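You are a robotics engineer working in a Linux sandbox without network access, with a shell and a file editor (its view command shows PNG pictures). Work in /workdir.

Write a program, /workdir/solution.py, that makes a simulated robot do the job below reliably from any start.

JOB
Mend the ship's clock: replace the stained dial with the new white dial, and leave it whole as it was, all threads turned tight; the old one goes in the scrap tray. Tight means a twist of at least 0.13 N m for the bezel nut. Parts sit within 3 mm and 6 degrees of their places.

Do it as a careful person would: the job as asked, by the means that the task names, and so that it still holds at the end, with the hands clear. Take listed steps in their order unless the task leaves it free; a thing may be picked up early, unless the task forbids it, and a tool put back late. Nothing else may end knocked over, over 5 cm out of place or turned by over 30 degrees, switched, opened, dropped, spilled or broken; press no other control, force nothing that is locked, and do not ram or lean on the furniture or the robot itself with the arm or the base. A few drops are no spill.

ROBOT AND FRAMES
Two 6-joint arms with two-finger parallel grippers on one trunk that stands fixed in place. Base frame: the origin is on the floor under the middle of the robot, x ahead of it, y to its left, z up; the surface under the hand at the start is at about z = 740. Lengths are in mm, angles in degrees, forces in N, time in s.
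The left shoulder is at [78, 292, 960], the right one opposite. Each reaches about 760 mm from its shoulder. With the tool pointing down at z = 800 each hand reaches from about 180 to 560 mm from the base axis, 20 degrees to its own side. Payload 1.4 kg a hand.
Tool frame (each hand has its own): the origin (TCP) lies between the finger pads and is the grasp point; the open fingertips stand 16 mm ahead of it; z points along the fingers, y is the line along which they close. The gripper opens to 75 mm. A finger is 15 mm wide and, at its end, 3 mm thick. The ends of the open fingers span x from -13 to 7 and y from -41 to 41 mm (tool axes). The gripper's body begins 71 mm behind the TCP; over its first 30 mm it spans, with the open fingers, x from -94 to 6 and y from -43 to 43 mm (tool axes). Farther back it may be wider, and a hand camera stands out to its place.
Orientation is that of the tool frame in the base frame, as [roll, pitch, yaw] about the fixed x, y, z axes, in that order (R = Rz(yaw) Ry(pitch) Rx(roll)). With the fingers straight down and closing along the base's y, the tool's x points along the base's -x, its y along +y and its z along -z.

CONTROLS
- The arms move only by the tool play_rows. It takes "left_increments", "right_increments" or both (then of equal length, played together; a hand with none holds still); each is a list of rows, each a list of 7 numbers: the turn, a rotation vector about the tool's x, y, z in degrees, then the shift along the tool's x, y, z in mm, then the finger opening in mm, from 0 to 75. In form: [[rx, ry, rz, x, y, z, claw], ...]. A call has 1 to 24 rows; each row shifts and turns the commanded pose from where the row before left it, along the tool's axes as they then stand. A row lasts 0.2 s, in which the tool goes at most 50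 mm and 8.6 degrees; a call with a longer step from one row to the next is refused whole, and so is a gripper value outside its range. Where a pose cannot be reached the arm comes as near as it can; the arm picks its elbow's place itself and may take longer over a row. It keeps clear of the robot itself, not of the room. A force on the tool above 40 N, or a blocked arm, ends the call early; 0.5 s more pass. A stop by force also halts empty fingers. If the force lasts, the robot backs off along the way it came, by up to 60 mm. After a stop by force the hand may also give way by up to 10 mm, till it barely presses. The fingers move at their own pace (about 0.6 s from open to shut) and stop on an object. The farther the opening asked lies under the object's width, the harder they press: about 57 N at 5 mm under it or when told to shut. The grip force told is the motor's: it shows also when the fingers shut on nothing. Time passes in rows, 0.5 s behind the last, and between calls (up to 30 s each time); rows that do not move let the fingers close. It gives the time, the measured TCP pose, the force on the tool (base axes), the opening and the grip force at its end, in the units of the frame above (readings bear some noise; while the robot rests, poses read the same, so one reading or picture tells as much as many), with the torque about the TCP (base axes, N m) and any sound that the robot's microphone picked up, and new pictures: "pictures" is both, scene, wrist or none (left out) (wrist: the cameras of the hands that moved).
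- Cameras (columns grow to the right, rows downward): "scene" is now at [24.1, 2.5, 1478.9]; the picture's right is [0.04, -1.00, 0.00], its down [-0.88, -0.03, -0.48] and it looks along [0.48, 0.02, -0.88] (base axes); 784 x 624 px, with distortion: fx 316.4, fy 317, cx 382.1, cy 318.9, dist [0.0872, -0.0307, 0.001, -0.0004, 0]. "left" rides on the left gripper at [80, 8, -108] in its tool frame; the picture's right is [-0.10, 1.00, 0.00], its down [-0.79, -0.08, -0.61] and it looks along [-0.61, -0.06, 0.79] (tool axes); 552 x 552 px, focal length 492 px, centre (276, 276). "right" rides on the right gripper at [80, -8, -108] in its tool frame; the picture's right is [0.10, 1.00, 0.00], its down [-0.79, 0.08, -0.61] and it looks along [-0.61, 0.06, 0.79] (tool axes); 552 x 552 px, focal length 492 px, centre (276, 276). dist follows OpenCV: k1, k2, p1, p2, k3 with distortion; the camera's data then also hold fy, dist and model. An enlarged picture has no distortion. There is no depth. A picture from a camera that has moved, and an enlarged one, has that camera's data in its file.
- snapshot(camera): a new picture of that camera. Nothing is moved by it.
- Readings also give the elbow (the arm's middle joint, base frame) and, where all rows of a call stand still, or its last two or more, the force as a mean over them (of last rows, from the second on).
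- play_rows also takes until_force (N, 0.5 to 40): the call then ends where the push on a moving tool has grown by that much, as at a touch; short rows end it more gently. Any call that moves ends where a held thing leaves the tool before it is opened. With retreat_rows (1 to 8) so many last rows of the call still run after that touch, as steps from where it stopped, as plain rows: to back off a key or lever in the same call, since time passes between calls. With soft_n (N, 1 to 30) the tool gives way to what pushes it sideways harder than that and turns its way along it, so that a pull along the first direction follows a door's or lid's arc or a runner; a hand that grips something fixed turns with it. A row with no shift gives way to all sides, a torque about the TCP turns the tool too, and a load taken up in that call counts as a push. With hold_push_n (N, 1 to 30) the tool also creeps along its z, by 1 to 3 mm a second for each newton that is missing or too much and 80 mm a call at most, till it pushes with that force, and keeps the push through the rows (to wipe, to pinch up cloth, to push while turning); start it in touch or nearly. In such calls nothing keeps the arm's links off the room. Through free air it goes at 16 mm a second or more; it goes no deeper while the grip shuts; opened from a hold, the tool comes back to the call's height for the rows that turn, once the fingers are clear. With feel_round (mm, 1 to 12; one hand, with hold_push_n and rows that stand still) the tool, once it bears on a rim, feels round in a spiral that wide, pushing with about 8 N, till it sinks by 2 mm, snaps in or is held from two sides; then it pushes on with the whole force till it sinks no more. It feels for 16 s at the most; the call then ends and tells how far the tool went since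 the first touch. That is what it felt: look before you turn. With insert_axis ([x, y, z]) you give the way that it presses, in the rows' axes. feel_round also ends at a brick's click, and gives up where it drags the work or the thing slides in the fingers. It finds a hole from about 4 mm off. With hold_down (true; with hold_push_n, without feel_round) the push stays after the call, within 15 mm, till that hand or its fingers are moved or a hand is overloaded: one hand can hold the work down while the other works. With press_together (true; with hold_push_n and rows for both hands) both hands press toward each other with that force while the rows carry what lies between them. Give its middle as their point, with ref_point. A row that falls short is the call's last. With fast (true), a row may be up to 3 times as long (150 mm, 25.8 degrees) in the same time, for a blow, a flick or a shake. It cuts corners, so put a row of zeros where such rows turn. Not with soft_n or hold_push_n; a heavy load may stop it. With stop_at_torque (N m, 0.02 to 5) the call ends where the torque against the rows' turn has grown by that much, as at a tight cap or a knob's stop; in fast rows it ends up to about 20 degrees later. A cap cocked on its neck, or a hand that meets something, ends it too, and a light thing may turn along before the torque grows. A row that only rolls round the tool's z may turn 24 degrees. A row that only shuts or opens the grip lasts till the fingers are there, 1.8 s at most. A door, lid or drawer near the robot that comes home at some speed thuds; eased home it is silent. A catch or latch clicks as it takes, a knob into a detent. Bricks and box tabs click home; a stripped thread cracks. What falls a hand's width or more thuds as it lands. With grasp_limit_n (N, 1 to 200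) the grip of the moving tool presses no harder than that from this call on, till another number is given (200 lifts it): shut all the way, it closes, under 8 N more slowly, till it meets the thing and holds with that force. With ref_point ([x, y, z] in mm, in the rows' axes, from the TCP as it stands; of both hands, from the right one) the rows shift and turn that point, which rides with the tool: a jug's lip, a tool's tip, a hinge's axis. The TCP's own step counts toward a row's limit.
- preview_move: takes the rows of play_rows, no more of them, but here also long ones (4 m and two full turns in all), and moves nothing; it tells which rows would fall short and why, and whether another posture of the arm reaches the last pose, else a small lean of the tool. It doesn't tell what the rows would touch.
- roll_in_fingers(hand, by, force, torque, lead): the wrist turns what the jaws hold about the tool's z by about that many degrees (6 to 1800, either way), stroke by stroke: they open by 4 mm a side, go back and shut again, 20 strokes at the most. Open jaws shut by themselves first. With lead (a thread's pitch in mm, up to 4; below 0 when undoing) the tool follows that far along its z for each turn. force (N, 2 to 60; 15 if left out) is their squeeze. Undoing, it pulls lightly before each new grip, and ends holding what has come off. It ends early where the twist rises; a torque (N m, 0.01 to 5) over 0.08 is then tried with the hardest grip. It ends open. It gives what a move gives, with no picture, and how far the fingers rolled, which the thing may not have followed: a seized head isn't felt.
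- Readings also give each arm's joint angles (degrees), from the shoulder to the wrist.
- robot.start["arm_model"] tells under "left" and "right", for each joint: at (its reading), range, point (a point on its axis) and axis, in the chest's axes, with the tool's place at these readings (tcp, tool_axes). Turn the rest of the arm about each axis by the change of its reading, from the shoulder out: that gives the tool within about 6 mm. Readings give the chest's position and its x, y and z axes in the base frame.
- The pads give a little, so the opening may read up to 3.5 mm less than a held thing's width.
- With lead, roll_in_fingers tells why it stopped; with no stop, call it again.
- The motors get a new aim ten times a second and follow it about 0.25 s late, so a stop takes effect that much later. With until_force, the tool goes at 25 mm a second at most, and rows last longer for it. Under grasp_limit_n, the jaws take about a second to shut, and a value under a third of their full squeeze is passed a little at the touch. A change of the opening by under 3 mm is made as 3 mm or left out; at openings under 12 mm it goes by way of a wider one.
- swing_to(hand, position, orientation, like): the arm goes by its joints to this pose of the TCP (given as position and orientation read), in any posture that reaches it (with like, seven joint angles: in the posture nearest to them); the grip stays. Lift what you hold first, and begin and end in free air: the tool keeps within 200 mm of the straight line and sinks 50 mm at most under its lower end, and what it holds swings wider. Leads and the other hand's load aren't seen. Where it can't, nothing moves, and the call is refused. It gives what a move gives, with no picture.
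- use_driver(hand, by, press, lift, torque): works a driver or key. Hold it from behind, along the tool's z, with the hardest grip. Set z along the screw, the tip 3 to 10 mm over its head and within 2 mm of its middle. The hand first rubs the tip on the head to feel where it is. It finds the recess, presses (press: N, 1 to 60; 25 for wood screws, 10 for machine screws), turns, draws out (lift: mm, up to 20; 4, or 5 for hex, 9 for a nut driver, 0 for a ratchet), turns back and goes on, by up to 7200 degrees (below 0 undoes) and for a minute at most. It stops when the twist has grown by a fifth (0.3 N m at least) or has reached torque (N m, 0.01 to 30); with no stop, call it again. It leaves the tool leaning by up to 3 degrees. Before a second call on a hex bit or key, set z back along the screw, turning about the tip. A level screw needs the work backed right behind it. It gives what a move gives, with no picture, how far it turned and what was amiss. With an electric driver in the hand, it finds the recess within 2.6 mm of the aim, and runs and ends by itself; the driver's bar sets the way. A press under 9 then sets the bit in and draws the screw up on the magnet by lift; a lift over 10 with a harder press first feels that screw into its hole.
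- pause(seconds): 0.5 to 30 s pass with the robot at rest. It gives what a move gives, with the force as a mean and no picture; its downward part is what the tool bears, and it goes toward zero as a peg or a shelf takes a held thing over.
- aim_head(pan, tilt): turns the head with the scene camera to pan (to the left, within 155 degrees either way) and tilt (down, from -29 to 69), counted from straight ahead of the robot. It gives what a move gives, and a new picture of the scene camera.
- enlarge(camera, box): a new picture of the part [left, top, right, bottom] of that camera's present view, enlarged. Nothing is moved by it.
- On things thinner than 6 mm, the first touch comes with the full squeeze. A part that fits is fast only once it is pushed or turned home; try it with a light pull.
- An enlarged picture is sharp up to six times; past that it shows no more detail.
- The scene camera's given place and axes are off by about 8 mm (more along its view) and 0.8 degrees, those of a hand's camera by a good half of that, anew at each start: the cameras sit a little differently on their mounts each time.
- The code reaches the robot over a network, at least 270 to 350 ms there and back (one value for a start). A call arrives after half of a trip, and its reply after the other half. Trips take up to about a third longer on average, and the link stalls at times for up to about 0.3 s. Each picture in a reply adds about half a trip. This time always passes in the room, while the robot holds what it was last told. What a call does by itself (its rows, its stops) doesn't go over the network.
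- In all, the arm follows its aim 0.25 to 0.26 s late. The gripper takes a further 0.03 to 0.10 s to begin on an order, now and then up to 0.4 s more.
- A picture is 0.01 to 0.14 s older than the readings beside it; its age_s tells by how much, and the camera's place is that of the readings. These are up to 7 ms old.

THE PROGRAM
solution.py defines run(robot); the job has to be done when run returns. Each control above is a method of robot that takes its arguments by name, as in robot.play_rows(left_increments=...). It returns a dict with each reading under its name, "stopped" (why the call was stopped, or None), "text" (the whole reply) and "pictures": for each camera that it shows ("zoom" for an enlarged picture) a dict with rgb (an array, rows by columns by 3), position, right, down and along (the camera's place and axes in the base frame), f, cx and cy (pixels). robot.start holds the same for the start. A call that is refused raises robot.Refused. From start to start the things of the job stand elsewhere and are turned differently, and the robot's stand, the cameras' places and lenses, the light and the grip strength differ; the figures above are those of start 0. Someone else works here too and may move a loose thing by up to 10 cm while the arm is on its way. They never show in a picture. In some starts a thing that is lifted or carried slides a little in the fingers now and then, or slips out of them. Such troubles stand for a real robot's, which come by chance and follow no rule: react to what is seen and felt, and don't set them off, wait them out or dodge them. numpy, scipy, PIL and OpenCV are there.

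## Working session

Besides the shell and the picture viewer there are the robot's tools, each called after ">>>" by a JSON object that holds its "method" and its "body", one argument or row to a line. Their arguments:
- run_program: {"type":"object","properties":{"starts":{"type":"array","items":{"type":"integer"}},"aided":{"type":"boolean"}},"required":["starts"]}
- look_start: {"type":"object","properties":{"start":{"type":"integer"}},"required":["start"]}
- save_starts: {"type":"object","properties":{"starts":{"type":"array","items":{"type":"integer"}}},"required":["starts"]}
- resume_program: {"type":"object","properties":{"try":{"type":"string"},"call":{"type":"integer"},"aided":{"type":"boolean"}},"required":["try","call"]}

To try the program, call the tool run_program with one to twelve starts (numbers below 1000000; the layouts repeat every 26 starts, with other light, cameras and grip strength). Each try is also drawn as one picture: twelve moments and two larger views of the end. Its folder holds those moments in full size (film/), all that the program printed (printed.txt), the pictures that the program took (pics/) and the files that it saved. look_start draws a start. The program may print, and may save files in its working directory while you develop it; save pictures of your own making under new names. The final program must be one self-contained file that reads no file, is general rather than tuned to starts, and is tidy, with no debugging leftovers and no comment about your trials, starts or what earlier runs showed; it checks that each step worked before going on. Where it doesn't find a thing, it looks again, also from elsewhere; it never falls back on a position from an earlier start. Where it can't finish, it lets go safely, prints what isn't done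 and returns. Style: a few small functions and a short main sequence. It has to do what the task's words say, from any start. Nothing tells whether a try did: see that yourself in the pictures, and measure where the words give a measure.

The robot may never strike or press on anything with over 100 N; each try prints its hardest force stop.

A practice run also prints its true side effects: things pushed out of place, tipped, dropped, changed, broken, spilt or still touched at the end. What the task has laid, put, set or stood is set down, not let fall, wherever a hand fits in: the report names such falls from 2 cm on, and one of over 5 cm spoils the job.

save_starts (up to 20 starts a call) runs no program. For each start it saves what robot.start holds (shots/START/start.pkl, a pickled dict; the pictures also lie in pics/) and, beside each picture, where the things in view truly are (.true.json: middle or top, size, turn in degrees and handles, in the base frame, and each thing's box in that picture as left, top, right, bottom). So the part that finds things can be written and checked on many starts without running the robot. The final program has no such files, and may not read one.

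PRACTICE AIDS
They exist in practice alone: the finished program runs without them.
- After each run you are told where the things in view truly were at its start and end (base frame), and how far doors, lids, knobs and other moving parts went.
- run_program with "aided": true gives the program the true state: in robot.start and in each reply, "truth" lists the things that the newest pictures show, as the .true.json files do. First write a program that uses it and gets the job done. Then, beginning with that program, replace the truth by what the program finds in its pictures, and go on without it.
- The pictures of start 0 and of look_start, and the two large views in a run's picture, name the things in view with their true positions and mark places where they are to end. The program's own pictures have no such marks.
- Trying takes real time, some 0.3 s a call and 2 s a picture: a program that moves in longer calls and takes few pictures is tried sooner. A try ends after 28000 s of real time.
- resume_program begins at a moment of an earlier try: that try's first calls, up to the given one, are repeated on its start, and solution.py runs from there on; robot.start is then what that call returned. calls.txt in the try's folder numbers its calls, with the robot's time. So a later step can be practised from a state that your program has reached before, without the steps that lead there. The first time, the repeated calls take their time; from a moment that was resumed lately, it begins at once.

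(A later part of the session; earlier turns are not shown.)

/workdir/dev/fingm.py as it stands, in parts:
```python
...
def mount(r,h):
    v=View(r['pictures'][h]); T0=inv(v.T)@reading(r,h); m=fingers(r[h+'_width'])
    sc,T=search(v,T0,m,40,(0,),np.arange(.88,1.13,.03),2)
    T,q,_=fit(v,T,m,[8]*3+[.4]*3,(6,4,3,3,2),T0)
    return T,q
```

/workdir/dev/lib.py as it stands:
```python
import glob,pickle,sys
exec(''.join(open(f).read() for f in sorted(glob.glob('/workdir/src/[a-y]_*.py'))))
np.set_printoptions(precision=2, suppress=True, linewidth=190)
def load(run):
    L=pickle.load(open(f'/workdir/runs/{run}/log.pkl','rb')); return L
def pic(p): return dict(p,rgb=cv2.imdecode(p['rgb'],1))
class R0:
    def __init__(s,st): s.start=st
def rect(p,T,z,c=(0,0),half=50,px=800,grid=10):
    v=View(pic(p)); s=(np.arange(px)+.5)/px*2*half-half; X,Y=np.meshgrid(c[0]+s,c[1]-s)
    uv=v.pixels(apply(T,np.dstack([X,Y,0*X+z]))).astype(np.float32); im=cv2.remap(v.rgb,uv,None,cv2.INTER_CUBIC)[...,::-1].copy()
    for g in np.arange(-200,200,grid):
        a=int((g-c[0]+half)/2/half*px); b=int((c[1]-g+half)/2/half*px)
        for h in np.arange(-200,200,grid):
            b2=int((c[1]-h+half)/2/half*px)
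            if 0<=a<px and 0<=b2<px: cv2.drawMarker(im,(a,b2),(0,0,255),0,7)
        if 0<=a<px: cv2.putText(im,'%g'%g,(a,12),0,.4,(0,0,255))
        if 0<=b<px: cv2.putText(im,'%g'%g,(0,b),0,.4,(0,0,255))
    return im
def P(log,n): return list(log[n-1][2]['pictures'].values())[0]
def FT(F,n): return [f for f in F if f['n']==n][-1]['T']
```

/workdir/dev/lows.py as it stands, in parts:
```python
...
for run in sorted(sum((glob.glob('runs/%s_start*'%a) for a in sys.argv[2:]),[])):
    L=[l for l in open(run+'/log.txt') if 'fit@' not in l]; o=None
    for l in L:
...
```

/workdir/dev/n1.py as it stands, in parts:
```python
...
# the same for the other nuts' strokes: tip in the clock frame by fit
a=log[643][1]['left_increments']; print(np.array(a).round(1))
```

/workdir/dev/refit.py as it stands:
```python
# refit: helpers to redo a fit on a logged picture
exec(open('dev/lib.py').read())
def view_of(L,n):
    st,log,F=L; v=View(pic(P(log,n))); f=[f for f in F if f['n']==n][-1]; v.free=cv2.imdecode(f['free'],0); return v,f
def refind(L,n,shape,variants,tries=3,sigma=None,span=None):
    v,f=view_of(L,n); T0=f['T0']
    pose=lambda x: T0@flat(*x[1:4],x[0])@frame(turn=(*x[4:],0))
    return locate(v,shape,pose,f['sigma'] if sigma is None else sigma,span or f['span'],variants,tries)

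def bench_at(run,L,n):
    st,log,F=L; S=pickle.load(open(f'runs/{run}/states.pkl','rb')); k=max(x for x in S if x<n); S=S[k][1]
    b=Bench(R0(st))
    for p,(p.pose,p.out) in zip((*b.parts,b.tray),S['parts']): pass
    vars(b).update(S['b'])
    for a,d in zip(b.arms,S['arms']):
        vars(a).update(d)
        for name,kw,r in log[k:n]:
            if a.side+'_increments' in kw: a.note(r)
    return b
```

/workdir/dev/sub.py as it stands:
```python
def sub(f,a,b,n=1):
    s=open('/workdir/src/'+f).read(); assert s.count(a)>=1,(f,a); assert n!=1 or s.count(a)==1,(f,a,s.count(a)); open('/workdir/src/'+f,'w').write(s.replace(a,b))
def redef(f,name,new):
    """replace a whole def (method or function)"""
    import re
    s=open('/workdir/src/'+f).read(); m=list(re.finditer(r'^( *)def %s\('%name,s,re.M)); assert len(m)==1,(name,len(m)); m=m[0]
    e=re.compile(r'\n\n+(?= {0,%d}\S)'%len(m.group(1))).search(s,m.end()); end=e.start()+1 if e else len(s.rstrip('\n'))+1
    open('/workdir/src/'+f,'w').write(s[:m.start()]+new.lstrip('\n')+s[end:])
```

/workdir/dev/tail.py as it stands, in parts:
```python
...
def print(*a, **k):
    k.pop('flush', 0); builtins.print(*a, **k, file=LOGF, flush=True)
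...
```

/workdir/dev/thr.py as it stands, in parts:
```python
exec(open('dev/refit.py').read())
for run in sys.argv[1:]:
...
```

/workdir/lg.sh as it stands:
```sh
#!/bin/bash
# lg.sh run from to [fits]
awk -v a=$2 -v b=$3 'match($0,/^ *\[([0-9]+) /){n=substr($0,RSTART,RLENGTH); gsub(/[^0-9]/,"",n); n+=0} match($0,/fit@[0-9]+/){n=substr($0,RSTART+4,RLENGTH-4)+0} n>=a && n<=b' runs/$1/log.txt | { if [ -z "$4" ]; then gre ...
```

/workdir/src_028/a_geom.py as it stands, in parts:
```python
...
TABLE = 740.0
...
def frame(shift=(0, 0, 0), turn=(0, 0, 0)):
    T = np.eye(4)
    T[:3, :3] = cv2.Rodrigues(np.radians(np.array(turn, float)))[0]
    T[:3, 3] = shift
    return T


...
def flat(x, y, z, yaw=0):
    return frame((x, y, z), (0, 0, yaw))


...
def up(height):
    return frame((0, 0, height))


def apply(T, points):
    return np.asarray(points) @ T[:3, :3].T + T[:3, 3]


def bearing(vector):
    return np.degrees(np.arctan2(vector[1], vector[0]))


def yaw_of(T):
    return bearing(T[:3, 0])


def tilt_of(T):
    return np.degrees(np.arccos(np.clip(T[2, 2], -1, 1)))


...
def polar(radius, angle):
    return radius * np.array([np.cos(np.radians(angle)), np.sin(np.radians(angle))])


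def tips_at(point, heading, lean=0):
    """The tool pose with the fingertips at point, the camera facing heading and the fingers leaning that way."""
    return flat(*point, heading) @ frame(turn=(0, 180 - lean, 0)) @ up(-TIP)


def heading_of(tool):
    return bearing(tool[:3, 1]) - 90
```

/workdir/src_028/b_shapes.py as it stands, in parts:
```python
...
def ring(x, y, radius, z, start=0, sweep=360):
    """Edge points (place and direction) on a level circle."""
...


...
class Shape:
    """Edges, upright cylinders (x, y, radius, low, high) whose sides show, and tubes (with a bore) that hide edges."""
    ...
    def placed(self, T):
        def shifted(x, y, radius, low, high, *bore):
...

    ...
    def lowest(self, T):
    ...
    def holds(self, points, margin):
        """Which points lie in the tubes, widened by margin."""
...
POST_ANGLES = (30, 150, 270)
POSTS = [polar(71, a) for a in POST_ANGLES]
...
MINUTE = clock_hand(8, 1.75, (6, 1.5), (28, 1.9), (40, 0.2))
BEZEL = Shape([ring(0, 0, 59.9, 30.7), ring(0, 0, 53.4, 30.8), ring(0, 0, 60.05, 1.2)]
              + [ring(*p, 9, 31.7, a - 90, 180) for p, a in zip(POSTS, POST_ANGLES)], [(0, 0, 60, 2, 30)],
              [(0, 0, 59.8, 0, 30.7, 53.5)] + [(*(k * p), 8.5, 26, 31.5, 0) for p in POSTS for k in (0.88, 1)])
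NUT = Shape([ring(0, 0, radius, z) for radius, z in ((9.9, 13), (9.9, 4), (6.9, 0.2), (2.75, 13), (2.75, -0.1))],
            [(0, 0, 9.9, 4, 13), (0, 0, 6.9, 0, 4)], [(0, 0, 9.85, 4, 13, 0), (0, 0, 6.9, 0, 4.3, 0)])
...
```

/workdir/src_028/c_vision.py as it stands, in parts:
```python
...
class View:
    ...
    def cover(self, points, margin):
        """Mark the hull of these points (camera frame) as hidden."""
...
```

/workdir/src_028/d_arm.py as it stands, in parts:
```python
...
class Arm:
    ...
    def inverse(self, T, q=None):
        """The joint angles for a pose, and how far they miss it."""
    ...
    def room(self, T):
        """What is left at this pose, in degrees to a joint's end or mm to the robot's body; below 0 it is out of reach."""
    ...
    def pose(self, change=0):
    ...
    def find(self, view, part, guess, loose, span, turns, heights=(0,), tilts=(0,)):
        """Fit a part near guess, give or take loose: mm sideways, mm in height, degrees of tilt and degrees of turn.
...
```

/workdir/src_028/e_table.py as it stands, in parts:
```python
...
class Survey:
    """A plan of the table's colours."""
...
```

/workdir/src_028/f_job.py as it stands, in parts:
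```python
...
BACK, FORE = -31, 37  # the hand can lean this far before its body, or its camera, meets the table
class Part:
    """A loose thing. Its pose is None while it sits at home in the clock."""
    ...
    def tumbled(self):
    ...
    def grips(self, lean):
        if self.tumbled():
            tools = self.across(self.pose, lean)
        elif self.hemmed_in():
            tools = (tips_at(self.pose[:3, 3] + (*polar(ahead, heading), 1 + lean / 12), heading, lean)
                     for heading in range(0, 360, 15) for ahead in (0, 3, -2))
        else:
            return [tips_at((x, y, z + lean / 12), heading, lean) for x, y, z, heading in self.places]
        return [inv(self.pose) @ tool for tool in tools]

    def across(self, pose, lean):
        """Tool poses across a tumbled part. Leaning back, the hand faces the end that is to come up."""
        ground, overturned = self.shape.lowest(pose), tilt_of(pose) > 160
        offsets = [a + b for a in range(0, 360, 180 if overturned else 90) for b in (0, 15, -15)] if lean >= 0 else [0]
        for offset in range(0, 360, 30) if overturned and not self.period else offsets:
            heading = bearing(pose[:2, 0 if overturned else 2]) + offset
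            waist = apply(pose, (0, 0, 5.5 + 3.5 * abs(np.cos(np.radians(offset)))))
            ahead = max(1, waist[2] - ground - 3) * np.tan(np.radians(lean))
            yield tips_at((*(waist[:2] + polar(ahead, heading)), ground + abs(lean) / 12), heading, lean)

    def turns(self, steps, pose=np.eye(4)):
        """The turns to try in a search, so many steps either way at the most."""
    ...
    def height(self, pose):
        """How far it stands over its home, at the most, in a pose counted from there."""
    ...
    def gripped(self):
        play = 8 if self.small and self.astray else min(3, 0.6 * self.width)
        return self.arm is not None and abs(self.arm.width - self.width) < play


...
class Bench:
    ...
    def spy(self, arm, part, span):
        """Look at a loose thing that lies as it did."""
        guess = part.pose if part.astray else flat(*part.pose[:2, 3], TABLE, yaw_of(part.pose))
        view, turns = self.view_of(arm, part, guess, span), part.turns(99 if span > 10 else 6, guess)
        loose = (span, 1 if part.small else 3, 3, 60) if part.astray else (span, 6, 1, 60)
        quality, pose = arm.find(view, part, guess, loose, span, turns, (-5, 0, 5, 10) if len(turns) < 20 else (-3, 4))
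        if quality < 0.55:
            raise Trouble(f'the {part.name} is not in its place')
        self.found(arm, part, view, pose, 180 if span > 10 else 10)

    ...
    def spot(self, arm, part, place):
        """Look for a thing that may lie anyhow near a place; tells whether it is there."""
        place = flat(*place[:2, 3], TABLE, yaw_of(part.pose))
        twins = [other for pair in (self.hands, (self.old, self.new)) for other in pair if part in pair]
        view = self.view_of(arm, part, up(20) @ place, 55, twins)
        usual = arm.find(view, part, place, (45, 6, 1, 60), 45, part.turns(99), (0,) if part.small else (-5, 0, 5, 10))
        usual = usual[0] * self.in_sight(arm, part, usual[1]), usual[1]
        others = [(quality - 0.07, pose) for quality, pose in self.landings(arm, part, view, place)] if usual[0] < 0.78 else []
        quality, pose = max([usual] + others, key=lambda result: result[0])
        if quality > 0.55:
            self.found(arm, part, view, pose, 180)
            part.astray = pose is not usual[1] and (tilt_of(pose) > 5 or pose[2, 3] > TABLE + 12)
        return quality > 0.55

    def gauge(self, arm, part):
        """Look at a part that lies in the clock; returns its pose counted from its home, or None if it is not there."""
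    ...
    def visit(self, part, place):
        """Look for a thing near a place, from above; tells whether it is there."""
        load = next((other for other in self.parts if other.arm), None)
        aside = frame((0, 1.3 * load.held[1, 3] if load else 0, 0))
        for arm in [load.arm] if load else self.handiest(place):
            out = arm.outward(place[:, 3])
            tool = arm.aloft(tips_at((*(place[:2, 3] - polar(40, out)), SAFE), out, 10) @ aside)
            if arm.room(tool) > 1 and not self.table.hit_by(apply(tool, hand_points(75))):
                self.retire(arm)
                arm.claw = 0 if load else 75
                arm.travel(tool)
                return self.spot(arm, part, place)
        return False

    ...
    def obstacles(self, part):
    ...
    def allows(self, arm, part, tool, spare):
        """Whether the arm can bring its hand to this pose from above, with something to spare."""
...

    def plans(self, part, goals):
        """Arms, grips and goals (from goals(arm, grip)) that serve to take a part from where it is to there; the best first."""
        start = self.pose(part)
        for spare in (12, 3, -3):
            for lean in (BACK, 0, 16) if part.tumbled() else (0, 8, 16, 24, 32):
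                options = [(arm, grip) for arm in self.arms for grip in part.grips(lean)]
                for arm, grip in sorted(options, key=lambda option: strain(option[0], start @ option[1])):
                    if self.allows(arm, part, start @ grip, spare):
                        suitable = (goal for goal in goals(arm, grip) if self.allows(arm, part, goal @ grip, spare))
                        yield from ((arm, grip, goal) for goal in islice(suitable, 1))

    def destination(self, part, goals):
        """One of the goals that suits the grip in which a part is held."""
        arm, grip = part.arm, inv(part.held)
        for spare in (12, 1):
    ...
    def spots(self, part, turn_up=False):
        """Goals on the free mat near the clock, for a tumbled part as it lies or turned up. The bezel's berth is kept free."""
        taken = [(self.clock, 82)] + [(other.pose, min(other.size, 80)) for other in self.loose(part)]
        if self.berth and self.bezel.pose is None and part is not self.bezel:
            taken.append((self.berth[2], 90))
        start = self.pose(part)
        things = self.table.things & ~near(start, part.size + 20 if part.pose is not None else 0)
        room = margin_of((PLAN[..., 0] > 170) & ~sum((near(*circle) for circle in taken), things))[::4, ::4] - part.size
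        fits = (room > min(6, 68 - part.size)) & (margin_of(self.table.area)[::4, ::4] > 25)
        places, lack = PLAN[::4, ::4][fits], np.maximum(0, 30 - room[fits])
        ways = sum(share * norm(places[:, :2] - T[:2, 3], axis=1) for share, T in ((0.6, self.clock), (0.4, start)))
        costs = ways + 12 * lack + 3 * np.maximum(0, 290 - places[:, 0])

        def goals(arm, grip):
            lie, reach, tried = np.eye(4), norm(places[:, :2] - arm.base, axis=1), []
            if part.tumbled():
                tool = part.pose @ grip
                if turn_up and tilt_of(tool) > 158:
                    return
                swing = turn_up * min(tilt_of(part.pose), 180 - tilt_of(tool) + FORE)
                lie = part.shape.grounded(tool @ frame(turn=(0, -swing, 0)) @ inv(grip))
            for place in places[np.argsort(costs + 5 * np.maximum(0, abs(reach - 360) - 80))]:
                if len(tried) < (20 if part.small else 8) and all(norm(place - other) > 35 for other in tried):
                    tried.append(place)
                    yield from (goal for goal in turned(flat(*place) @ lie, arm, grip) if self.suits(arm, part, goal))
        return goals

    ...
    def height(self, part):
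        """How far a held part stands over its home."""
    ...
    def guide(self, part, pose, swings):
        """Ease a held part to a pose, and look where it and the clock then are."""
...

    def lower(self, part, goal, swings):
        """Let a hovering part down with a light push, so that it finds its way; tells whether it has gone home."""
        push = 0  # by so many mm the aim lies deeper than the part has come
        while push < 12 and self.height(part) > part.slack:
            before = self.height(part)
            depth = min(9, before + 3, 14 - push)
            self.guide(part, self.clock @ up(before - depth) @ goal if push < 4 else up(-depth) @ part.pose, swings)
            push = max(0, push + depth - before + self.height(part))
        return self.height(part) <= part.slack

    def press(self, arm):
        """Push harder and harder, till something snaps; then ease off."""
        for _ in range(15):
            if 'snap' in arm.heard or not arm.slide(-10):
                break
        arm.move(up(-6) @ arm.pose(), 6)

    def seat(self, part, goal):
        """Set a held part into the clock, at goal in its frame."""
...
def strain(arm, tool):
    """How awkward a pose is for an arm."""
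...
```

```bash
cd /workdir; python ov.py 028_start1 4 400 696 718 720 726; W=250 ./lg.sh 028_start1 720 726 | cut -c1-250; cat > dev/spy2.py <<'E'
exec(open('dev/refit.py').read())
for run,ns in (('028_start15',(62,78,83,88)),('028_start1',(696,718,720))):
    L=load(run)
    for n in ns:
        v,f=view_of(L,n); T0=f['T0']; b=bench_at(run,L,n)
        s='left' if 'left_increments' in L[1][n-2][1] else 'right'; arm=[a for a in b.arms if a.side==s][0]
        guess=arm.pose()@arm.mount@T0
        for loose,hs in (((25,1,3,60),(-3,4)),((25,6,3,60),(-3,4)),((25,6,3,60),(-8,0,8))):
            q,p=arm.find(v,b.nuts[0],guess,loose,25,b.nuts[0].turns(99,guess),hs)
            print(run,n,'%.2f'%q,p[:3,3],'%.0f %.0f'%(yaw_of(p),tilt_of(p)),end=' | ')
        print()
E
python dev/spy2.py
```

```text
[723] touch tip [490.84 -52.76 11.85] head 51.8 z [6.89 16.46] aim-read [2.36 -1.85 -13.84] F [-2.6, -2.6, 6.0] w 30.4 0.2
[724] take bezel nut rel[43.63 -1.07 -60.81 32.7 108.71 107.86] h=-60.8 tip [489.24 -51.51 11.29] head 51.9 z [6.52 16.88] aim-read [3.66 -2.65 -13.34] F [-2.22, -1.46, 5.1] w 12.2 56.7
[725] lift rows 9 [45.47 -1.27 -44.77 32.28 108.16 107.42] h=-44.8 F [0.9, 1.3, -0.9]
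[725] lift bezel nut rel[45.47 -1.27 -44.77 32.28 108.16 107.42] h=-44.8 tip [488.34 -53.28 27.36] head 51.4 z [6.29 16.29] aim-read [1.44 0.57 5.88] F [0.9, 1.3, -0.9] w 8.0 57.3
screw_on: the bezel nut is not in the fingers
028_start15 62 0.48 [394.46 -76.63 752.8 ] -110 92 | 028_start15 62 0.94 [398.1  -76.09 745.2 ] -109 91 | 028_start15 62 0.94 [398.1  -76.09 745.2 ] -108 91 | 
028_start15 78 0.51 [395.07 -75.19 752.6 ] -110 92 | 028_start15 78 0.92 [398.67 -75.53 745.25] -109 91 | 028_start15 78 0.92 [398.67 -75.52 745.24] -109 91 | 
028_start15 83 0.43 [395.03 -75.72 752.47] -109 93 | 028_start15 83 0.92 [398.2  -75.68 745.3 ] -109 91 | 028_start15 83 0.93 [398.2  -75.68 745.3 ] -109 91 | 
028_start15 88 0.46 [395.62 -75.05 751.95] -109 93 | 028_start15 88 0.92 [398.7  -76.08 744.79] -109 91 | 028_start15 88 0.92 [398.7  -76.08 744.79] -109 91 | 
028_start1 696 0.51 [488.33 -50.92 755.11] 36 90 | 028_start1 696 0.82 [491.66 -47.07 750.62] 36 90 | 028_start1 696 0.82 [491.71 -47.01 750.56] 36 90 | 
028_start1 718 0.57 [488.   -48.44 754.38] 36 90 | 028_start1 718 0.84 [490.68 -45.47 750.54] 36 90 | 028_start1 718 0.84 [490.68 -45.46 750.54] 36 90 | 
028_start1 720 0.55 [488.32 -49.09 753.93] 37 90 | 028_start1 720 0.86 [491.52 -44.86 749.97] 36 90 | 028_start1 720 0.86 [491.52 -44.86 749.97] 36 90 | 
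```

View /workdir/tmp/a.png

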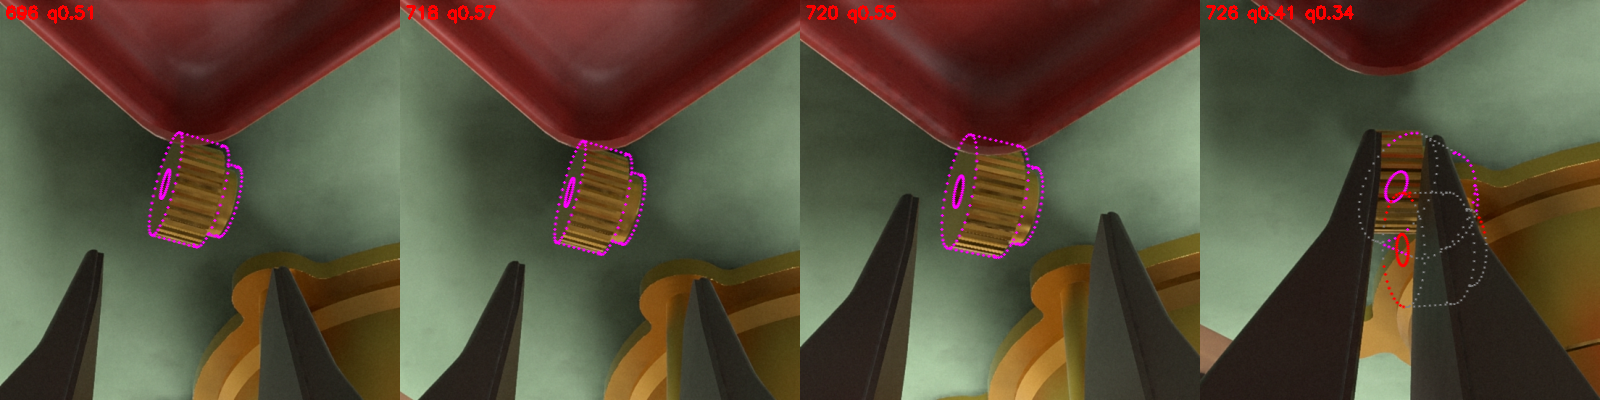

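```bash
cd /workdir; python - <<'E'
exec(open('dev/sub.py').read())
sub('f_job.py',"""        play = 8 if self.small and self.astray else min(3, 0.6 * self.width)
        return self.arm is not None and abs(self.arm.width - self.width) < play
""","""        play = self.width - 4 if self.small and self.astray else min(3, 0.6 * self.width)
        return self.arm is not None and abs(self.arm.width - self.width) < play
""")
sub('f_job.py',"loose = (span, 1 if part.small else 3, 3, 60) if part.astray else (span, 6, 1, 60)",
 "loose = (span, 6 if guess[2, 3] < TABLE + 30 else 1 if part.small else 3, 3 if part.astray else 1, 60)")
sub('f_job.py',"1 + lean / 12), heading, lean)","1 + abs(lean) / 12), heading, lean)")
sub('f_job.py',"z + lean / 12), heading, lean)","z + abs(lean) / 12), heading, lean)")
redef('f_job.py','across','''
    def across(self, pose, lean):
        """Tool poses across a tumbled part. Leaning right back, the hand faces the end that is to come up."""
        ground, overturned = self.shape.lowest(pose), tilt_of(pose) > 160
        offsets = (0, 15, 165, 180, 195, 345) if overturned and self.period else range(0, 360, 15)
        for offset in [0] if lean == BACK and (self.period or not overturned) else offsets:
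            heading = bearing(pose[:2, 0 if overturned else 2]) + offset
            waist = apply(pose, (0, 0, 5.5 + 3.5 * abs(np.cos(np.radians(offset)))))
            ahead = max(1, waist[2] - ground - 3) * np.tan(np.radians(lean))
            yield tips_at((*(waist[:2] + polar(ahead, heading)), ground + abs(lean) / 12), heading, lean)
''')
redef('f_job.py','plans','''
    def plans(self, part, goals):
        """Arms, grips and goals (from goals(arm, grip)) that serve to take a part from where it is to there; the best first."""
        def cost(arm, grip):
            return strain(arm, start @ grip) + 300 * abs(grip[2, 1]) * norm(grip[:2, 1])  # a grip askew is a poor one
        start = self.pose(part)
        for spare in (12, 3, -3):
            leans = (BACK, 0, 16, 26, 34) if part.tumbled() else (0, 8, 16, 24, 32)
            for lean in leans + (-14, -28) * (spare < 12 and part.pose is not None):
                for arm, grip in sorted(product(self.arms, part.grips(lean)), key=lambda option: cost(*option)):
                    if self.allows(arm, part, start @ grip, spare):
                        suitable = (goal for goal in goals(arm, grip) if self.allows(arm, part, goal @ grip, spare))
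                        yield from ((arm, grip, goal) for goal in islice(suitable, 1))
''')
sub('f_job.py',"3 * np.maximum(0, 290 - places[:, 0])","3 * np.maximum(0, 310 - places[:, 0])")
redef('f_job.py','lower','''
    def lower(self, part, goal, swings):
        """Let a hovering part down with a light push, so that it finds its way; tells whether it has gone home.

        A push on leaning fingers drives them on sideways, so these take smaller steps and are drawn back.
        """
        push, lean = 0, part.small * part.arm.pose()[:2, 2]  # push: by so many mm the aim lies deeper than the part has come
        while push < 12 and self.height(part) > part.slack:
            before = self.height(part)
            depth = min(9 - 11 * norm(lean), before + 3, 14 - push)
            back = -1.5 * lean * max(0, depth - max(0, before - part.rise)) * (before > part.rise - 1.5)
            aim = self.clock @ up(before) @ goal if push < 4 or norm(lean) > 0.2 else part.pose
            self.guide(part, frame((*back, -depth)) @ aim, swings)
            push = max(0, push + depth - before + self.height(part))
            if norm((self.clock @ goal - part.pose)[:2, 3]) > (4 if self.height(part) < part.rise - 2 else 8):
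                return False
        return self.height(part) <= (8 if part is self.bezel else part.slack)
''')
E
cat > dev/cover.py <<'E'
exec(open('dev/refit.py').read())
import time
def bench_of(run,step):
    L=load(run); SS=pickle.load(open(f'runs/{run}/states.pkl','rb')); k=[n for n,(s,_) in SS.items() if s==step][0]; b=bench_at(run,L,k+1); S=SS[k][1]
    b.table=Survey.__new__(Survey); vars(b.table).update(S['table']); b.berth=(0,0,S['berth']); return b
if __name__=='__main__':
  rng=np.random.default_rng(1)
  for run in sys.argv[1:]:
    b=bench_of(run,0); nut=b.nuts[0]; o=[]; t0=time.time()
    for r in (73,80,88,96,110,140):
      s=''
      for a in range(0,360,45):
        a+=rng.uniform(-15,15); xy=b.clock[:2,3]+polar(r,a); nut.astray=True
        T=flat(*xy,TABLE,rng.uniform(0,360))@nut.rests[2]; T[:2,3]+=xy-apply(T,(0,0,7))[:2]; nut.pose=T
        if b.obstacles(nut).holds(apply(T,NUT.edges[:,:3]),0).any(): s+='  . '; continue
        p=next(b.plans(nut,lambda arm,grip:[nut.pose]),None)
        if p is None: s+=' XXX'
        else:
            t=T@p[1]; s+=' %s%2d'%(p[0].side[0],round(np.degrees(np.arcsin(t[:2,2]@polar(1,heading_of(t))))))
      o.append('%d:%s'%(r,s))
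    print(run,b.clock[:2,3],'%.0fs'%(time.time()-t0)); print('\n'.join(o),flush=True)
E
(python dev/cover.py 028_start15 028_start1 > tmp/c1.txt & python dev/cover.py 028_start52 028_start59 > tmp/c2.txt; wait); cat tmp/c1.txt tmp/c2.txt
```

```text
028_start15 [325.67   4.17] 32s
73:  .   .   .   .   .   .   .   . 
80: XXX l-28 l-28 XXX  .  l-28 r34  . 
88:  .  l-14 l-14 l34 XXX r34 r34 r-28
96: r 0 l 0 r 0 l26 XXX r26 r 0 r 0
110: l 0 l 0 r 0 r 0 l-14 l 0 r 0 r 0
140: l 0 l 0 l 0 l-28 XXX r-31 r-31 l-31
028_start1 [489.25  62.91] 42s
73:  .   .   .   .   .   .   .   . 
80: XXX XXX l34 XXX r-28 l-28 XXX r-28
88: XXX XXX l34 r-14 l-31 r34 r34 r-14
96: XXX l-14 l 0 l-14 l-31 r26 r34 r34
110: XXX l 0 l 0 l 0 l 0 r 0 r26 r34
140: XXX l 0 l 0 l 0 l 0  .  r16 r34
028_start52 [379.71  75.9 ] 24s
73:  .   .   .   .   .   .   .   . 
80:  .  XXX l-28 r-28 l-28 l-28 l-28 r-31
88: l-28 l-14 l-31 r-14 l-14 r34 r-14 r34
96: l 0 l 0 l 0 l34 l 0 l 0 r34 r26
110: l 0 l 0 l 0 l-31 l 0 l 0 l 0 l 0
140: l 0 l 0 l 0 l 0 l 0 r-31 r 0 r 0
028_start59 [356.3  -36.39] 32s
73:  .   .   .   .   .   .   .   . 
80: XXX XXX l34 r-28 XXX l-28 XXX r-28
88: r 0 l-14 l34 r-14 l-28 r34 r34 r34
96: r 0 l 0 l 0 r 0 l-14 r26 r34 r34
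110: r 0 l 0 l-31 r 0 l 0 r 0  .  r 0
140: r 0 l 0 l-31 r 0 l 0 r 0 XXX r 0
```

```bash
cd /workdir; cat > dev/flip0.py <<'E'
exec(open('dev/cover.py').read().split("if __name__")[0])
b=bench_of('028_start61',4); arm=b.arms[0]; print(arm.limits.T)
for roll in (90,-90):
  for pitch in (90,80):
    for r in range(360,640,40):
        xy=arm.base+polar(r,-10); q=None
        for a in np.linspace(0,pitch,5):
            T=flat(*xy,TABLE+117,-10)@frame(turn=(0,-a,0))@tips_at((0,0,0),roll)
            q,m=arm.inverse(T,q)
        q2,m2=arm.inverse(T)
        print(roll,pitch,r,q.round(),'%.1f'%m,q2.round(),'%.1f room %.0f'%(m2,arm.room(T)))
print(b.robot.start['arm_model']['left']['point'], b.robot.start['arm_model']['left']['tcp'])
E
python dev/flip0.py
```

```text
[[-148.  -88.    2.  -88.    2. -118.]
 [ 173.  118.  175.   88.  178.  118.]]
90 90 360 [  -4.   69.  163. -142.   76.   90.] 0.0 [  -4.   69.  163. -142.   76.   90.] 0.0 room -56
90 90 400 [  -1.   61.  157. -128.   79.   90.] 0.0 [  -1.   61.  157. -128.   79.   90.] 0.0 room -42
90 90 440 [   0.   57.  149. -116.   80.   90.] 0.0 [   0.   57.  149. -116.   80.   90.] 0.0 room -30
90 90 480 [   2.   56.  141. -106.   82.   90.] 0.0 [   2.   56.  141. -106.   82.   90.] 0.0 room -20
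90 90 520 [  3.  56. 131. -97.  83.  90.] 0.0 [  3.  56. 131. -97.  83.  90.] 0.0 room -11
90 90 560 [  3.  58. 122. -89.  83.  90.] 0.0 [  3.  58. 122. -89.  83.  90.] 0.0 room -3
90 90 600 [  4.  60. 111. -81.  84.  90.] 0.0 [  4.  60. 111. -81.  84.  90.] 0.0 room 5
90 80 360 [  -4.   50.  169. -119.   76.   88.] 0.0 [  -4.   50.  169. -119.   76.   88.] 0.0 room -33
90 80 400 [  -1.   44.  161. -106.   79.   88.] 0.0 [  -1.   44.  161. -106.   79.   88.] 0.0 room -19
90 80 440 [  0.  43. 153. -95.  81.  88.] 0.0 [  0.  43. 153. -95.  81.  88.] 0.0 room -9
90 80 480 [  2.  43. 144. -87.  82.  89.] 0.0 [  2.  43. 144. -87.  82.  89.] 0.0 room -1
90 80 520 [  3.  45. 134. -79.  83.  89.] 0.0 [  3.  45. 134. -79.  83.  89.] 0.0 room 7
90 80 560 [  3.  48. 124. -72.  83.  89.] 0.0 [  3.  48. 124. -72.  83.  89.] 0.0 room 14
90 80 600 [  4.  52. 113. -65.  84.  89.] 0.0 [  4.  52. 113. -65.  84.  89.] 0.0 room 21
-90 90 360 [  24.   69.  163. -142.  104.  -90.] 0.0 [  24.   69.  163. -142.  104.  -90.] 0.0 room -56
-90 90 400 [  21.   61.  157. -128.  101.  -90.] 0.0 [  21.   61.  157. -128.  101.  -90.] 0.0 room -42
-90 90 440 [  20.   57.  149. -116.  100.  -90.] 0.0 [  20.   57.  149. -116.  100.  -90.] 0.0 room -30
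-90 90 480 [  18.   56.  141. -106.   98.  -90.] 0.0 [  18.   56.  141. -106.   98.  -90.] 0.0 room -20
-90 90 520 [ 17.  56. 131. -97.  97. -90.] 0.0 [ 17.  56. 131. -97.  97. -90.] 0.0 room -11
-90 90 560 [ 17.  58. 122. -89.  97. -90.] 0.0 [ 17.  58. 122. -89.  97. -90.] 0.0 room -3
-90 90 600 [ 16.  60. 111. -81.  96. -90.] 0.0 [ 16.  60. 111. -81.  96. -90.] 0.0 room 5
-90 80 360 [  24.   50.  169. -119.  103.  -88.] 0.0 [  24.   50.  169. -119.  103.  -88.] 0.0 room -33
-90 80 400 [  21.   44.  161. -106.  101.  -88.] 0.0 [  21.   44.  161. -106.  101.  -88.] 0.0 room -19
-90 80 440 [ 20.  43. 153. -95.  99. -88.] 0.0 [ 20.  43. 153. -95.  99. -88.] 0.0 room -9
-90 80 480 [ 18.  43. 144. -87.  98. -89.] 0.0 [ 18.  43. 144. -87.  98. -89.] 0.0 room -1
-90 80 520 [ 17.  45. 134. -79.  97. -89.] 0.0 [ 17.  45. 134. -79.  97. -89.] 0.0 room 7
-90 80 560 [ 17.  48. 124. -72.  96. -89.] 0.0 [ 17.  48. 124. -72.  96. -89.] 0.0 room 14
-90 80 600 [ 16.  52. 113. -65.  96. -89.] 0.0 [ 16.  52. 113. -65.  96. -89.] 0.0 room 21
[[60.0, 300.0, -40.9], [77.3, 289.9, 0.0], [77.3, 289.9, 0.0], [133.6, 257.1, 255.8], [351.5, 130.1, 251.3], [385.7, 110.1, 177.4], [351.7, 130.1, 142.0]] [308.1, 130.5, 10.9]
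```

```bash
cd /workdir; python - <<'E'
exec(open('dev/sub.py').read())
sub('b_shapes.py',"""BEZEL = Shape([ring(0, 0, 59.9, 30.7), ring(0, 0, 53.4, 30.8), ring(0, 0, 60.05, 1.2)]
              + [ring(*p, 9, 31.7, a - 90, 180) for p, a in zip(POSTS, POST_ANGLES)], [(0, 0, 60, 2, 30)],
              [(0, 0, 59.8, 0, 30.7, 53.5)] + [(*(k * p), 8.5, 26, 31.5, 0) for p in POSTS for k in (0.88, 1)])
""","""WALL = Shape([ring(0, 0, 59.9, 30.7), ring(0, 0, 53.4, 30.8), ring(0, 0, 60.05, 1.2)], [(0, 0, 60, 2, 30)], [(0, 0, 59.8, 0, 30.7, 53.5)])
LUGS = Shape([ring(*p, 9, 31.7, a - 90, 180) for p, a in zip(POSTS, POST_ANGLES)], [],
             [(*(k * p), 8.5, 26, 31.5, 0) for p in POSTS for k in (0.88, 1)])
BEZEL, UPTURNED = WALL + LUGS, WALL + LUGS.placed(up(-26))
""")
sub('f_job.py','''"""Look for a thing that may lie anyhow near a place; tells whether it is there."""''','''"""Look for a thing that may lie anyhow near a place; returns how well it fits, or 0 if it is not there."""''')
sub('f_job.py','''"""Look for a thing near a place, from above; tells whether it is there."""''','''"""Bring a hand over a place, and spot a thing from there."""''')
sub('f_job.py',"""        return quality > 0.55

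    def gauge""","""        return quality * (quality > 0.55)

    def gauge""")
sub('f_job.py',"""                return self.spot(arm, part, place)
        return False""","""                return self.spot(arm, part, place)
        return 0""")
E
cat > dev/upt.py <<'E'
exec(open('dev/refit.py').read())
import re
twin=Part('bezel',UPTURNED,80,120,rise=20,width=18)
for run in sorted(glob.glob('runs/02[78]_start*'))[int(sys.argv[1])::2]:
    txt=open(run+'/log.txt').read(); ns=[int(n) for n in re.findall(r'\[(\d+) \S+ \S+\] visit bezel -> True',txt)]
    if not ns: continue
    run=run[5:]; L=load(run)
    for n in ns[:4]:
        v,f=view_of(L,n); b=bench_at(run,L,n); s=L[1][n-1][1]['camera']; arm=[a for a in b.arms if a.side==s][0]
        f=max([f for f in L[2] if f['n']==n],key=lambda f:f['q']); pose=arm.pose()@arm.mount@f['T']
        if pose[2,3]>TABLE+15: continue
        place=flat(*pose[:2,3],TABLE,0); o=[]
        for part in (b.bezel,twin):
            q,p=arm.find(v,part,place,(45,6,1,60),45,part.turns(99),(-5,0,5,10)); o.append('%.2f yaw %.0f z %.0f'%(q,yaw_of(p),p[2,3]))
        print(run,n,[x['tilt'] for x in L[1][n-1][2]['truth'] if 'glazed' in x['name']],o,flush=True)
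E
python dev/upt.py 0 & python dev/upt.py 1; wait
```

```text
027_start21 543 [0] ['0.90 yaw -33 z 739', '0.83 yaw -42 z 739']
027_start13 566 [0] ['0.78 yaw 30 z 739', '0.71 yaw 19 z 739']
027_start21 670 [0] ['0.92 yaw -50 z 739', '0.82 yaw -42 z 739']
028_start1 590 [0] ['0.92 yaw -51 z 738', '0.79 yaw 60 z 739']
028_start61 123 [180] ['0.83 yaw -10 z 739', '0.90 yaw 40 z 739']
028_start61 403 [180] ['0.83 yaw 13 z 743', '0.94 yaw -21 z 743']
028_start61 416 [180] ['0.81 yaw 11 z 743', '0.92 yaw -21 z 743']
028_start61 480 [] ['0.82 yaw 19 z 743', '0.90 yaw -0 z 743']
```

```bash
cd /workdir && wc -l src/*.py && cat build.sh && cat src/a_geom.py src/b_shapes.py
```

```text
   82 src/a_geom.py
  122 src/b_shapes.py
  134 src/c_vision.py
  263 src/d_arm.py
   68 src/e_table.py
  579 src/f_job.py
  125 src/g_nut.py
  131 src/h_main.py
 1504 total
#!/bin/bash
cat src/[a-y]_*.py dev/tail.py "$@" > solution.py
"""Mend the ship's clock: take it apart, change the dial and build it up again.

The arms' readings are off by millimetres and degrees, so every part is found by fitting its
outline to a hand camera's picture, and each such fit also corrects the joint angles of that arm.
Poses are 4 x 4 matrices in the base frame; lengths are in mm, angles in degrees.
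"""
from functools import lru_cache
from itertools import islice, product

import cv2
import numpy as np
from numpy.linalg import inv, norm
from scipy.ndimage import maximum_filter1d
from scipy.optimize import lsq_linear
from scipy.spatial.transform import Rotation

TABLE = 740.0
TIP = 16.0  # the fingertips stand this far ahead of the TCP


class Trouble(Exception):
    """A step has not worked."""


# ---------------------------------------------------------------- poses

def frame(shift=(0, 0, 0), turn=(0, 0, 0)):
    T = np.eye(4)
    T[:3, :3] = cv2.Rodrigues(np.radians(np.array(turn, float)))[0]
    T[:3, 3] = shift
    return T


def unframe(T):
    return np.r_[T[:3, 3], Rotation.from_matrix(T[:3, :3]).as_rotvec(degrees=True)]


def flat(x, y, z, yaw=0):
    return frame((x, y, z), (0, 0, yaw))


def attitude(T):
    return frame(-T[:3, 3]) @ T


def up(height):
    return frame((0, 0, height))


def apply(T, points):
    return np.asarray(points) @ T[:3, :3].T + T[:3, 3]


def bearing(vector):
    return np.degrees(np.arctan2(vector[1], vector[0]))


def yaw_of(T):
    return bearing(T[:3, 0])


def tilt_of(T):
    return np.degrees(np.arccos(np.clip(T[2, 2], -1, 1)))


def wrap(angle):
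    return (angle + 180) % 360 - 180


def polar(radius, angle):
    return radius * np.array([np.cos(np.radians(angle)), np.sin(np.radians(angle))])


def tips_at(point, heading, lean=0):
    """The tool pose with the fingertips at point, the camera facing heading and the fingers leaning that way."""
    return flat(*point, heading) @ frame(turn=(0, 180 - lean, 0)) @ up(-TIP)


def heading_of(tool):
    return bearing(tool[:3, 1]) - 90


# ---------------------------------------------------------------- the parts' shapes

def ring(x, y, radius, z, start=0, sweep=360):
    """Edge points (place and direction) on a level circle."""
    count = int(max(40, 2.5 * radius) * sweep / 360 + 1)
    cos, sin = polar(1, start + sweep * (np.arange(count) + 0.5) / count)
    return np.c_[x + radius * cos, y + radius * sin, np.full(count, z), -sin, cos, 0 * cos]


def path(*corners, gap=2.0):
    """Edge points on straight lines from corner to corner."""
    pieces = []
    for a, b in zip(np.array(corners, float), np.array(corners[1:], float)):
        count = int(norm(b - a) / gap + 1)
        pieces.append(np.c_[a + np.outer((np.arange(count) + 0.5) / count, b - a), np.tile((b - a) / norm(b - a), (count, 1))])
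    return np.vstack(pieces)


class Shape:
    """Edges, upright cylinders (x, y, radius, low, high) whose sides show, and tubes (with a bore) that hide edges."""

    def __init__(self, edges, sides=(), tubes=()):
        self.edges, self.sides, self.tubes = np.vstack(edges), list(sides), list(tubes)
        self.middle = self.edges[:, :3].mean(0)

    def __add__(self, other):
        return Shape([self.edges, other.edges], self.sides + other.sides, self.tubes + other.tubes)

    def placed(self, T):
        def shifted(x, y, radius, low, high, *bore):
            x, y, z = apply(T, (x, y, 0))
            return (x, y, radius, low + z, high + z, *bore)
        edges = np.c_[apply(T, self.edges[:, :3]), self.edges[:, 3:] @ T[:3, :3].T]
        return Shape([edges], [shifted(*s) for s in self.sides], [shifted(*t) for t in self.tubes])

    def behind(self, other):
        return Shape([self.edges], self.sides, self.tubes + other.tubes)

    def lowest(self, T):
        return apply(T, self.edges[:, :3])[:, 2].min()

    def grounded(self, T):
        """T's attitude, with the shape's lowest point at height 0."""
        return up(-self.lowest(attitude(T))) @ attitude(T)

    def holds(self, points, margin):
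        """Which points lie in the tubes, widened by margin."""
        inside = np.zeros(points.shape[:-1], bool)
        for x, y, radius, low, high, bore in self.tubes:
            off = (points[..., 0] - x) ** 2 + (points[..., 1] - y) ** 2
            inside |= ((off < (radius + margin) ** 2) & (off >= (bore and max(0, bore - margin)) ** 2)
                       & (points[..., 2] > low - 0.01) & (points[..., 2] < high - 0.3))
        return inside

    def seen(self, T):
        """The edge points that a camera sees, if T is the shape's pose in its frame."""
        eye, edges = inv(T)[:3, 3], [self.edges]
        for x, y, radius, low, high in self.sides:
            away = eye[:2] - (x, y)
            for sign in (-1, 1):
                foot = polar(radius, bearing(away) + sign * np.degrees(np.arccos(min(1, radius / norm(away))))) + (x, y)
                edges.append(path((*foot, low), (*foot, high), gap=np.clip((high - low) / 8, 0.7, 3)))
        edges = np.vstack(edges)
        rays = eye - edges[:, :3]
        rays = edges[:, None, :3] + (rays / norm(rays, axis=1)[:, None])[:, None] * np.r_[0:16:0.8, 16:110:2.5][:, None]
        return edges[~self.holds(rays, -0.3).any(1)]


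def fingers(opening):
    """The outline of both fingers in the tool frame."""
    one = np.vstack([path((6.85, 2.26, 16.1), (6.7, 7.4, -11.55), (6.5, 16.55, -32.85)),
                     path((4.7, 0.13, 15.7), (-4.4, 0.18, 15.7), (-16.7, 0.14, 1.95), (-26.4, 0.72, -9)),
                     path((5.96, 0.08, 15.5), (6.4, 2.3, 16.07), gap=0.6)]) + [0, opening / 2, 0, 0, 0, 0]
    return Shape([one, one * [1, -1, 1, 1, -1, 1]])


FINGER_HULLS = (np.array([(6.4, 0, 16), (6.9, 2.3, 16.1), (-4.4, 0, 16), (6.7, 7.4, -11.5), (8, 0, -11.5), (-27, 0, -9)]),
                np.array([(6.7, 7.4, -11.5), (8, 0, -11.5), (-27, 0, -9), (6.5, 34, -70), (10, 0, -70), (-72, 0, -70)]))
PALM = np.array([(6, -70, -58), (6, 70, -58), (6, -70, -110), (6, 70, -110)])


@lru_cache
def hand_points(opening):
    """Points all over the fingers and what they sweep, the body, the camera and its line of sight, in the tool frame."""
    points = [(x, side * y, TIP - h) for h in range(0, 110, 5) for x in np.arange(7, -8 - 0.9 * h, -6) for side in (-1, 1)
              for y in np.linspace(opening / 2 * (h < 10), opening / 2 + 2.5 + 0.3 * h, 5)]
    points += [(x, y, -80) for x in range(20, 111, 15) for y in (-30, 0, 30)]
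    return np.array(points + [(80 * k, 0, TIP - 124 * k) for k in np.arange(0.2, 1, 0.05)])


def clock_hand(height, bore, *blade):
    """A hand along x: its hub, and a blade with these corners (length, half width)."""
    outline = [path(*[(x, side * y, 1.2) for x, y in blade], gap=0.8) for side in (-1, 1)]
    return Shape([ring(0, 0, 6, height - 0.2), ring(0, 0, 6.05, 0.2), ring(0, 0, bore, height), ring(0, 0, bore, -0.1), *outline],
                 [(0, 0, 6.05, 1, height)], [(0, 0, 6, 0, height, 0)])


# The clock's frame: origin on the table under the arbor, y towards XII. A part's origin is under its middle.
POST_ANGLES = (30, 150, 270)
POSTS = [polar(71, a) for a in POST_ANGLES]
DOTS = [polar(36, a) for a in (20, 140, 260)] + [(6.5, 18.6), (-16, -6), (15, -18.5)]
CASE = Shape([ring(0, 0, 70.2, 3.8, a + 10, 100) for a in POST_ANGLES]
             + [ring(*p, 11.1, 3.8, a - 80, 160) for p, a in zip(POSTS, POST_ANGLES)]
             + [ring(0, 82.7, 10, 3.8, -30, 240), ring(0, 82.7, 5, 3.8), ring(0, 0, 59.7, 43.9), ring(0, 0, 46, 44.1)]
             + [ring(*p, 3, 44.1)[::2] for p in DOTS] + [ring(*p, 4, 69.8)[::2] for p in POSTS],
             [(0, 0, 60, 10, 43)] + [side for p in POSTS for side in ((*p, 4.05, 8, 68), (*p, 2.45, 72, 85))],
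             [(0, 0, 69.3, 0, 3.5, 0), (0, 0, 59.8, 0, 44, 0), (0, 0, 2.9, 44, 55, 0), (0, 82.7, 9.5, 0, 3.5, 5.5)]
             + [tube for p in POSTS for tube in ((*p, 4.1, 0, 70, 0), (*p, 2.4, 70, 86, 0))])
DIAL = Shape([ring(0, 0, 48, 11.3), ring(0, 0, 44.9, 10.8), ring(0, 0, 5.25, 1.5)], [],
             [(0, 0, 48, 0, 11, 45), (0, 0, 48, -1.6, 1.5, 5.3)])
HOUR = clock_hand(9, 3.1, (6, 1.3), (15, 1.2), (17.8, 4.1), (21, 4.1), (29, 0))
MINUTE = clock_hand(8, 1.75, (6, 1.5), (28, 1.9), (40, 0.2))
WALL = Shape([ring(0, 0, 59.9, 30.7), ring(0, 0, 53.4, 30.8), ring(0, 0, 60.05, 1.2)], [(0, 0, 60, 2, 30)], [(0, 0, 59.8, 0, 30.7, 53.5)])
LUGS = Shape([ring(*p, 9, 31.7, a - 90, 180) for p, a in zip(POSTS, POST_ANGLES)], [],
             [(*(k * p), 8.5, 26, 31.5, 0) for p in POSTS for k in (0.88, 1)])
BEZEL, UPTURNED = WALL + LUGS, WALL + LUGS.placed(up(-26))
NUT = Shape([ring(0, 0, radius, z) for radius, z in ((9.9, 13), (9.9, 4), (6.9, 0.2), (2.75, 13), (2.75, -0.1))],
            [(0, 0, 9.9, 4, 13), (0, 0, 6.9, 0, 4)], [(0, 0, 9.85, 4, 13, 0), (0, 0, 6.9, 0, 4.3, 0)])
TRAY = Shape([path((-60, 74.5, 16), (60, 74.5, 16))], [], [(x, 72, 5, 0, 16, 0) for x in range(-72, 72, 9)])
TRAY = sum((TRAY.placed(flat(0, 0, 0, a)) for a in (90, 180, 270)), TRAY)
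```

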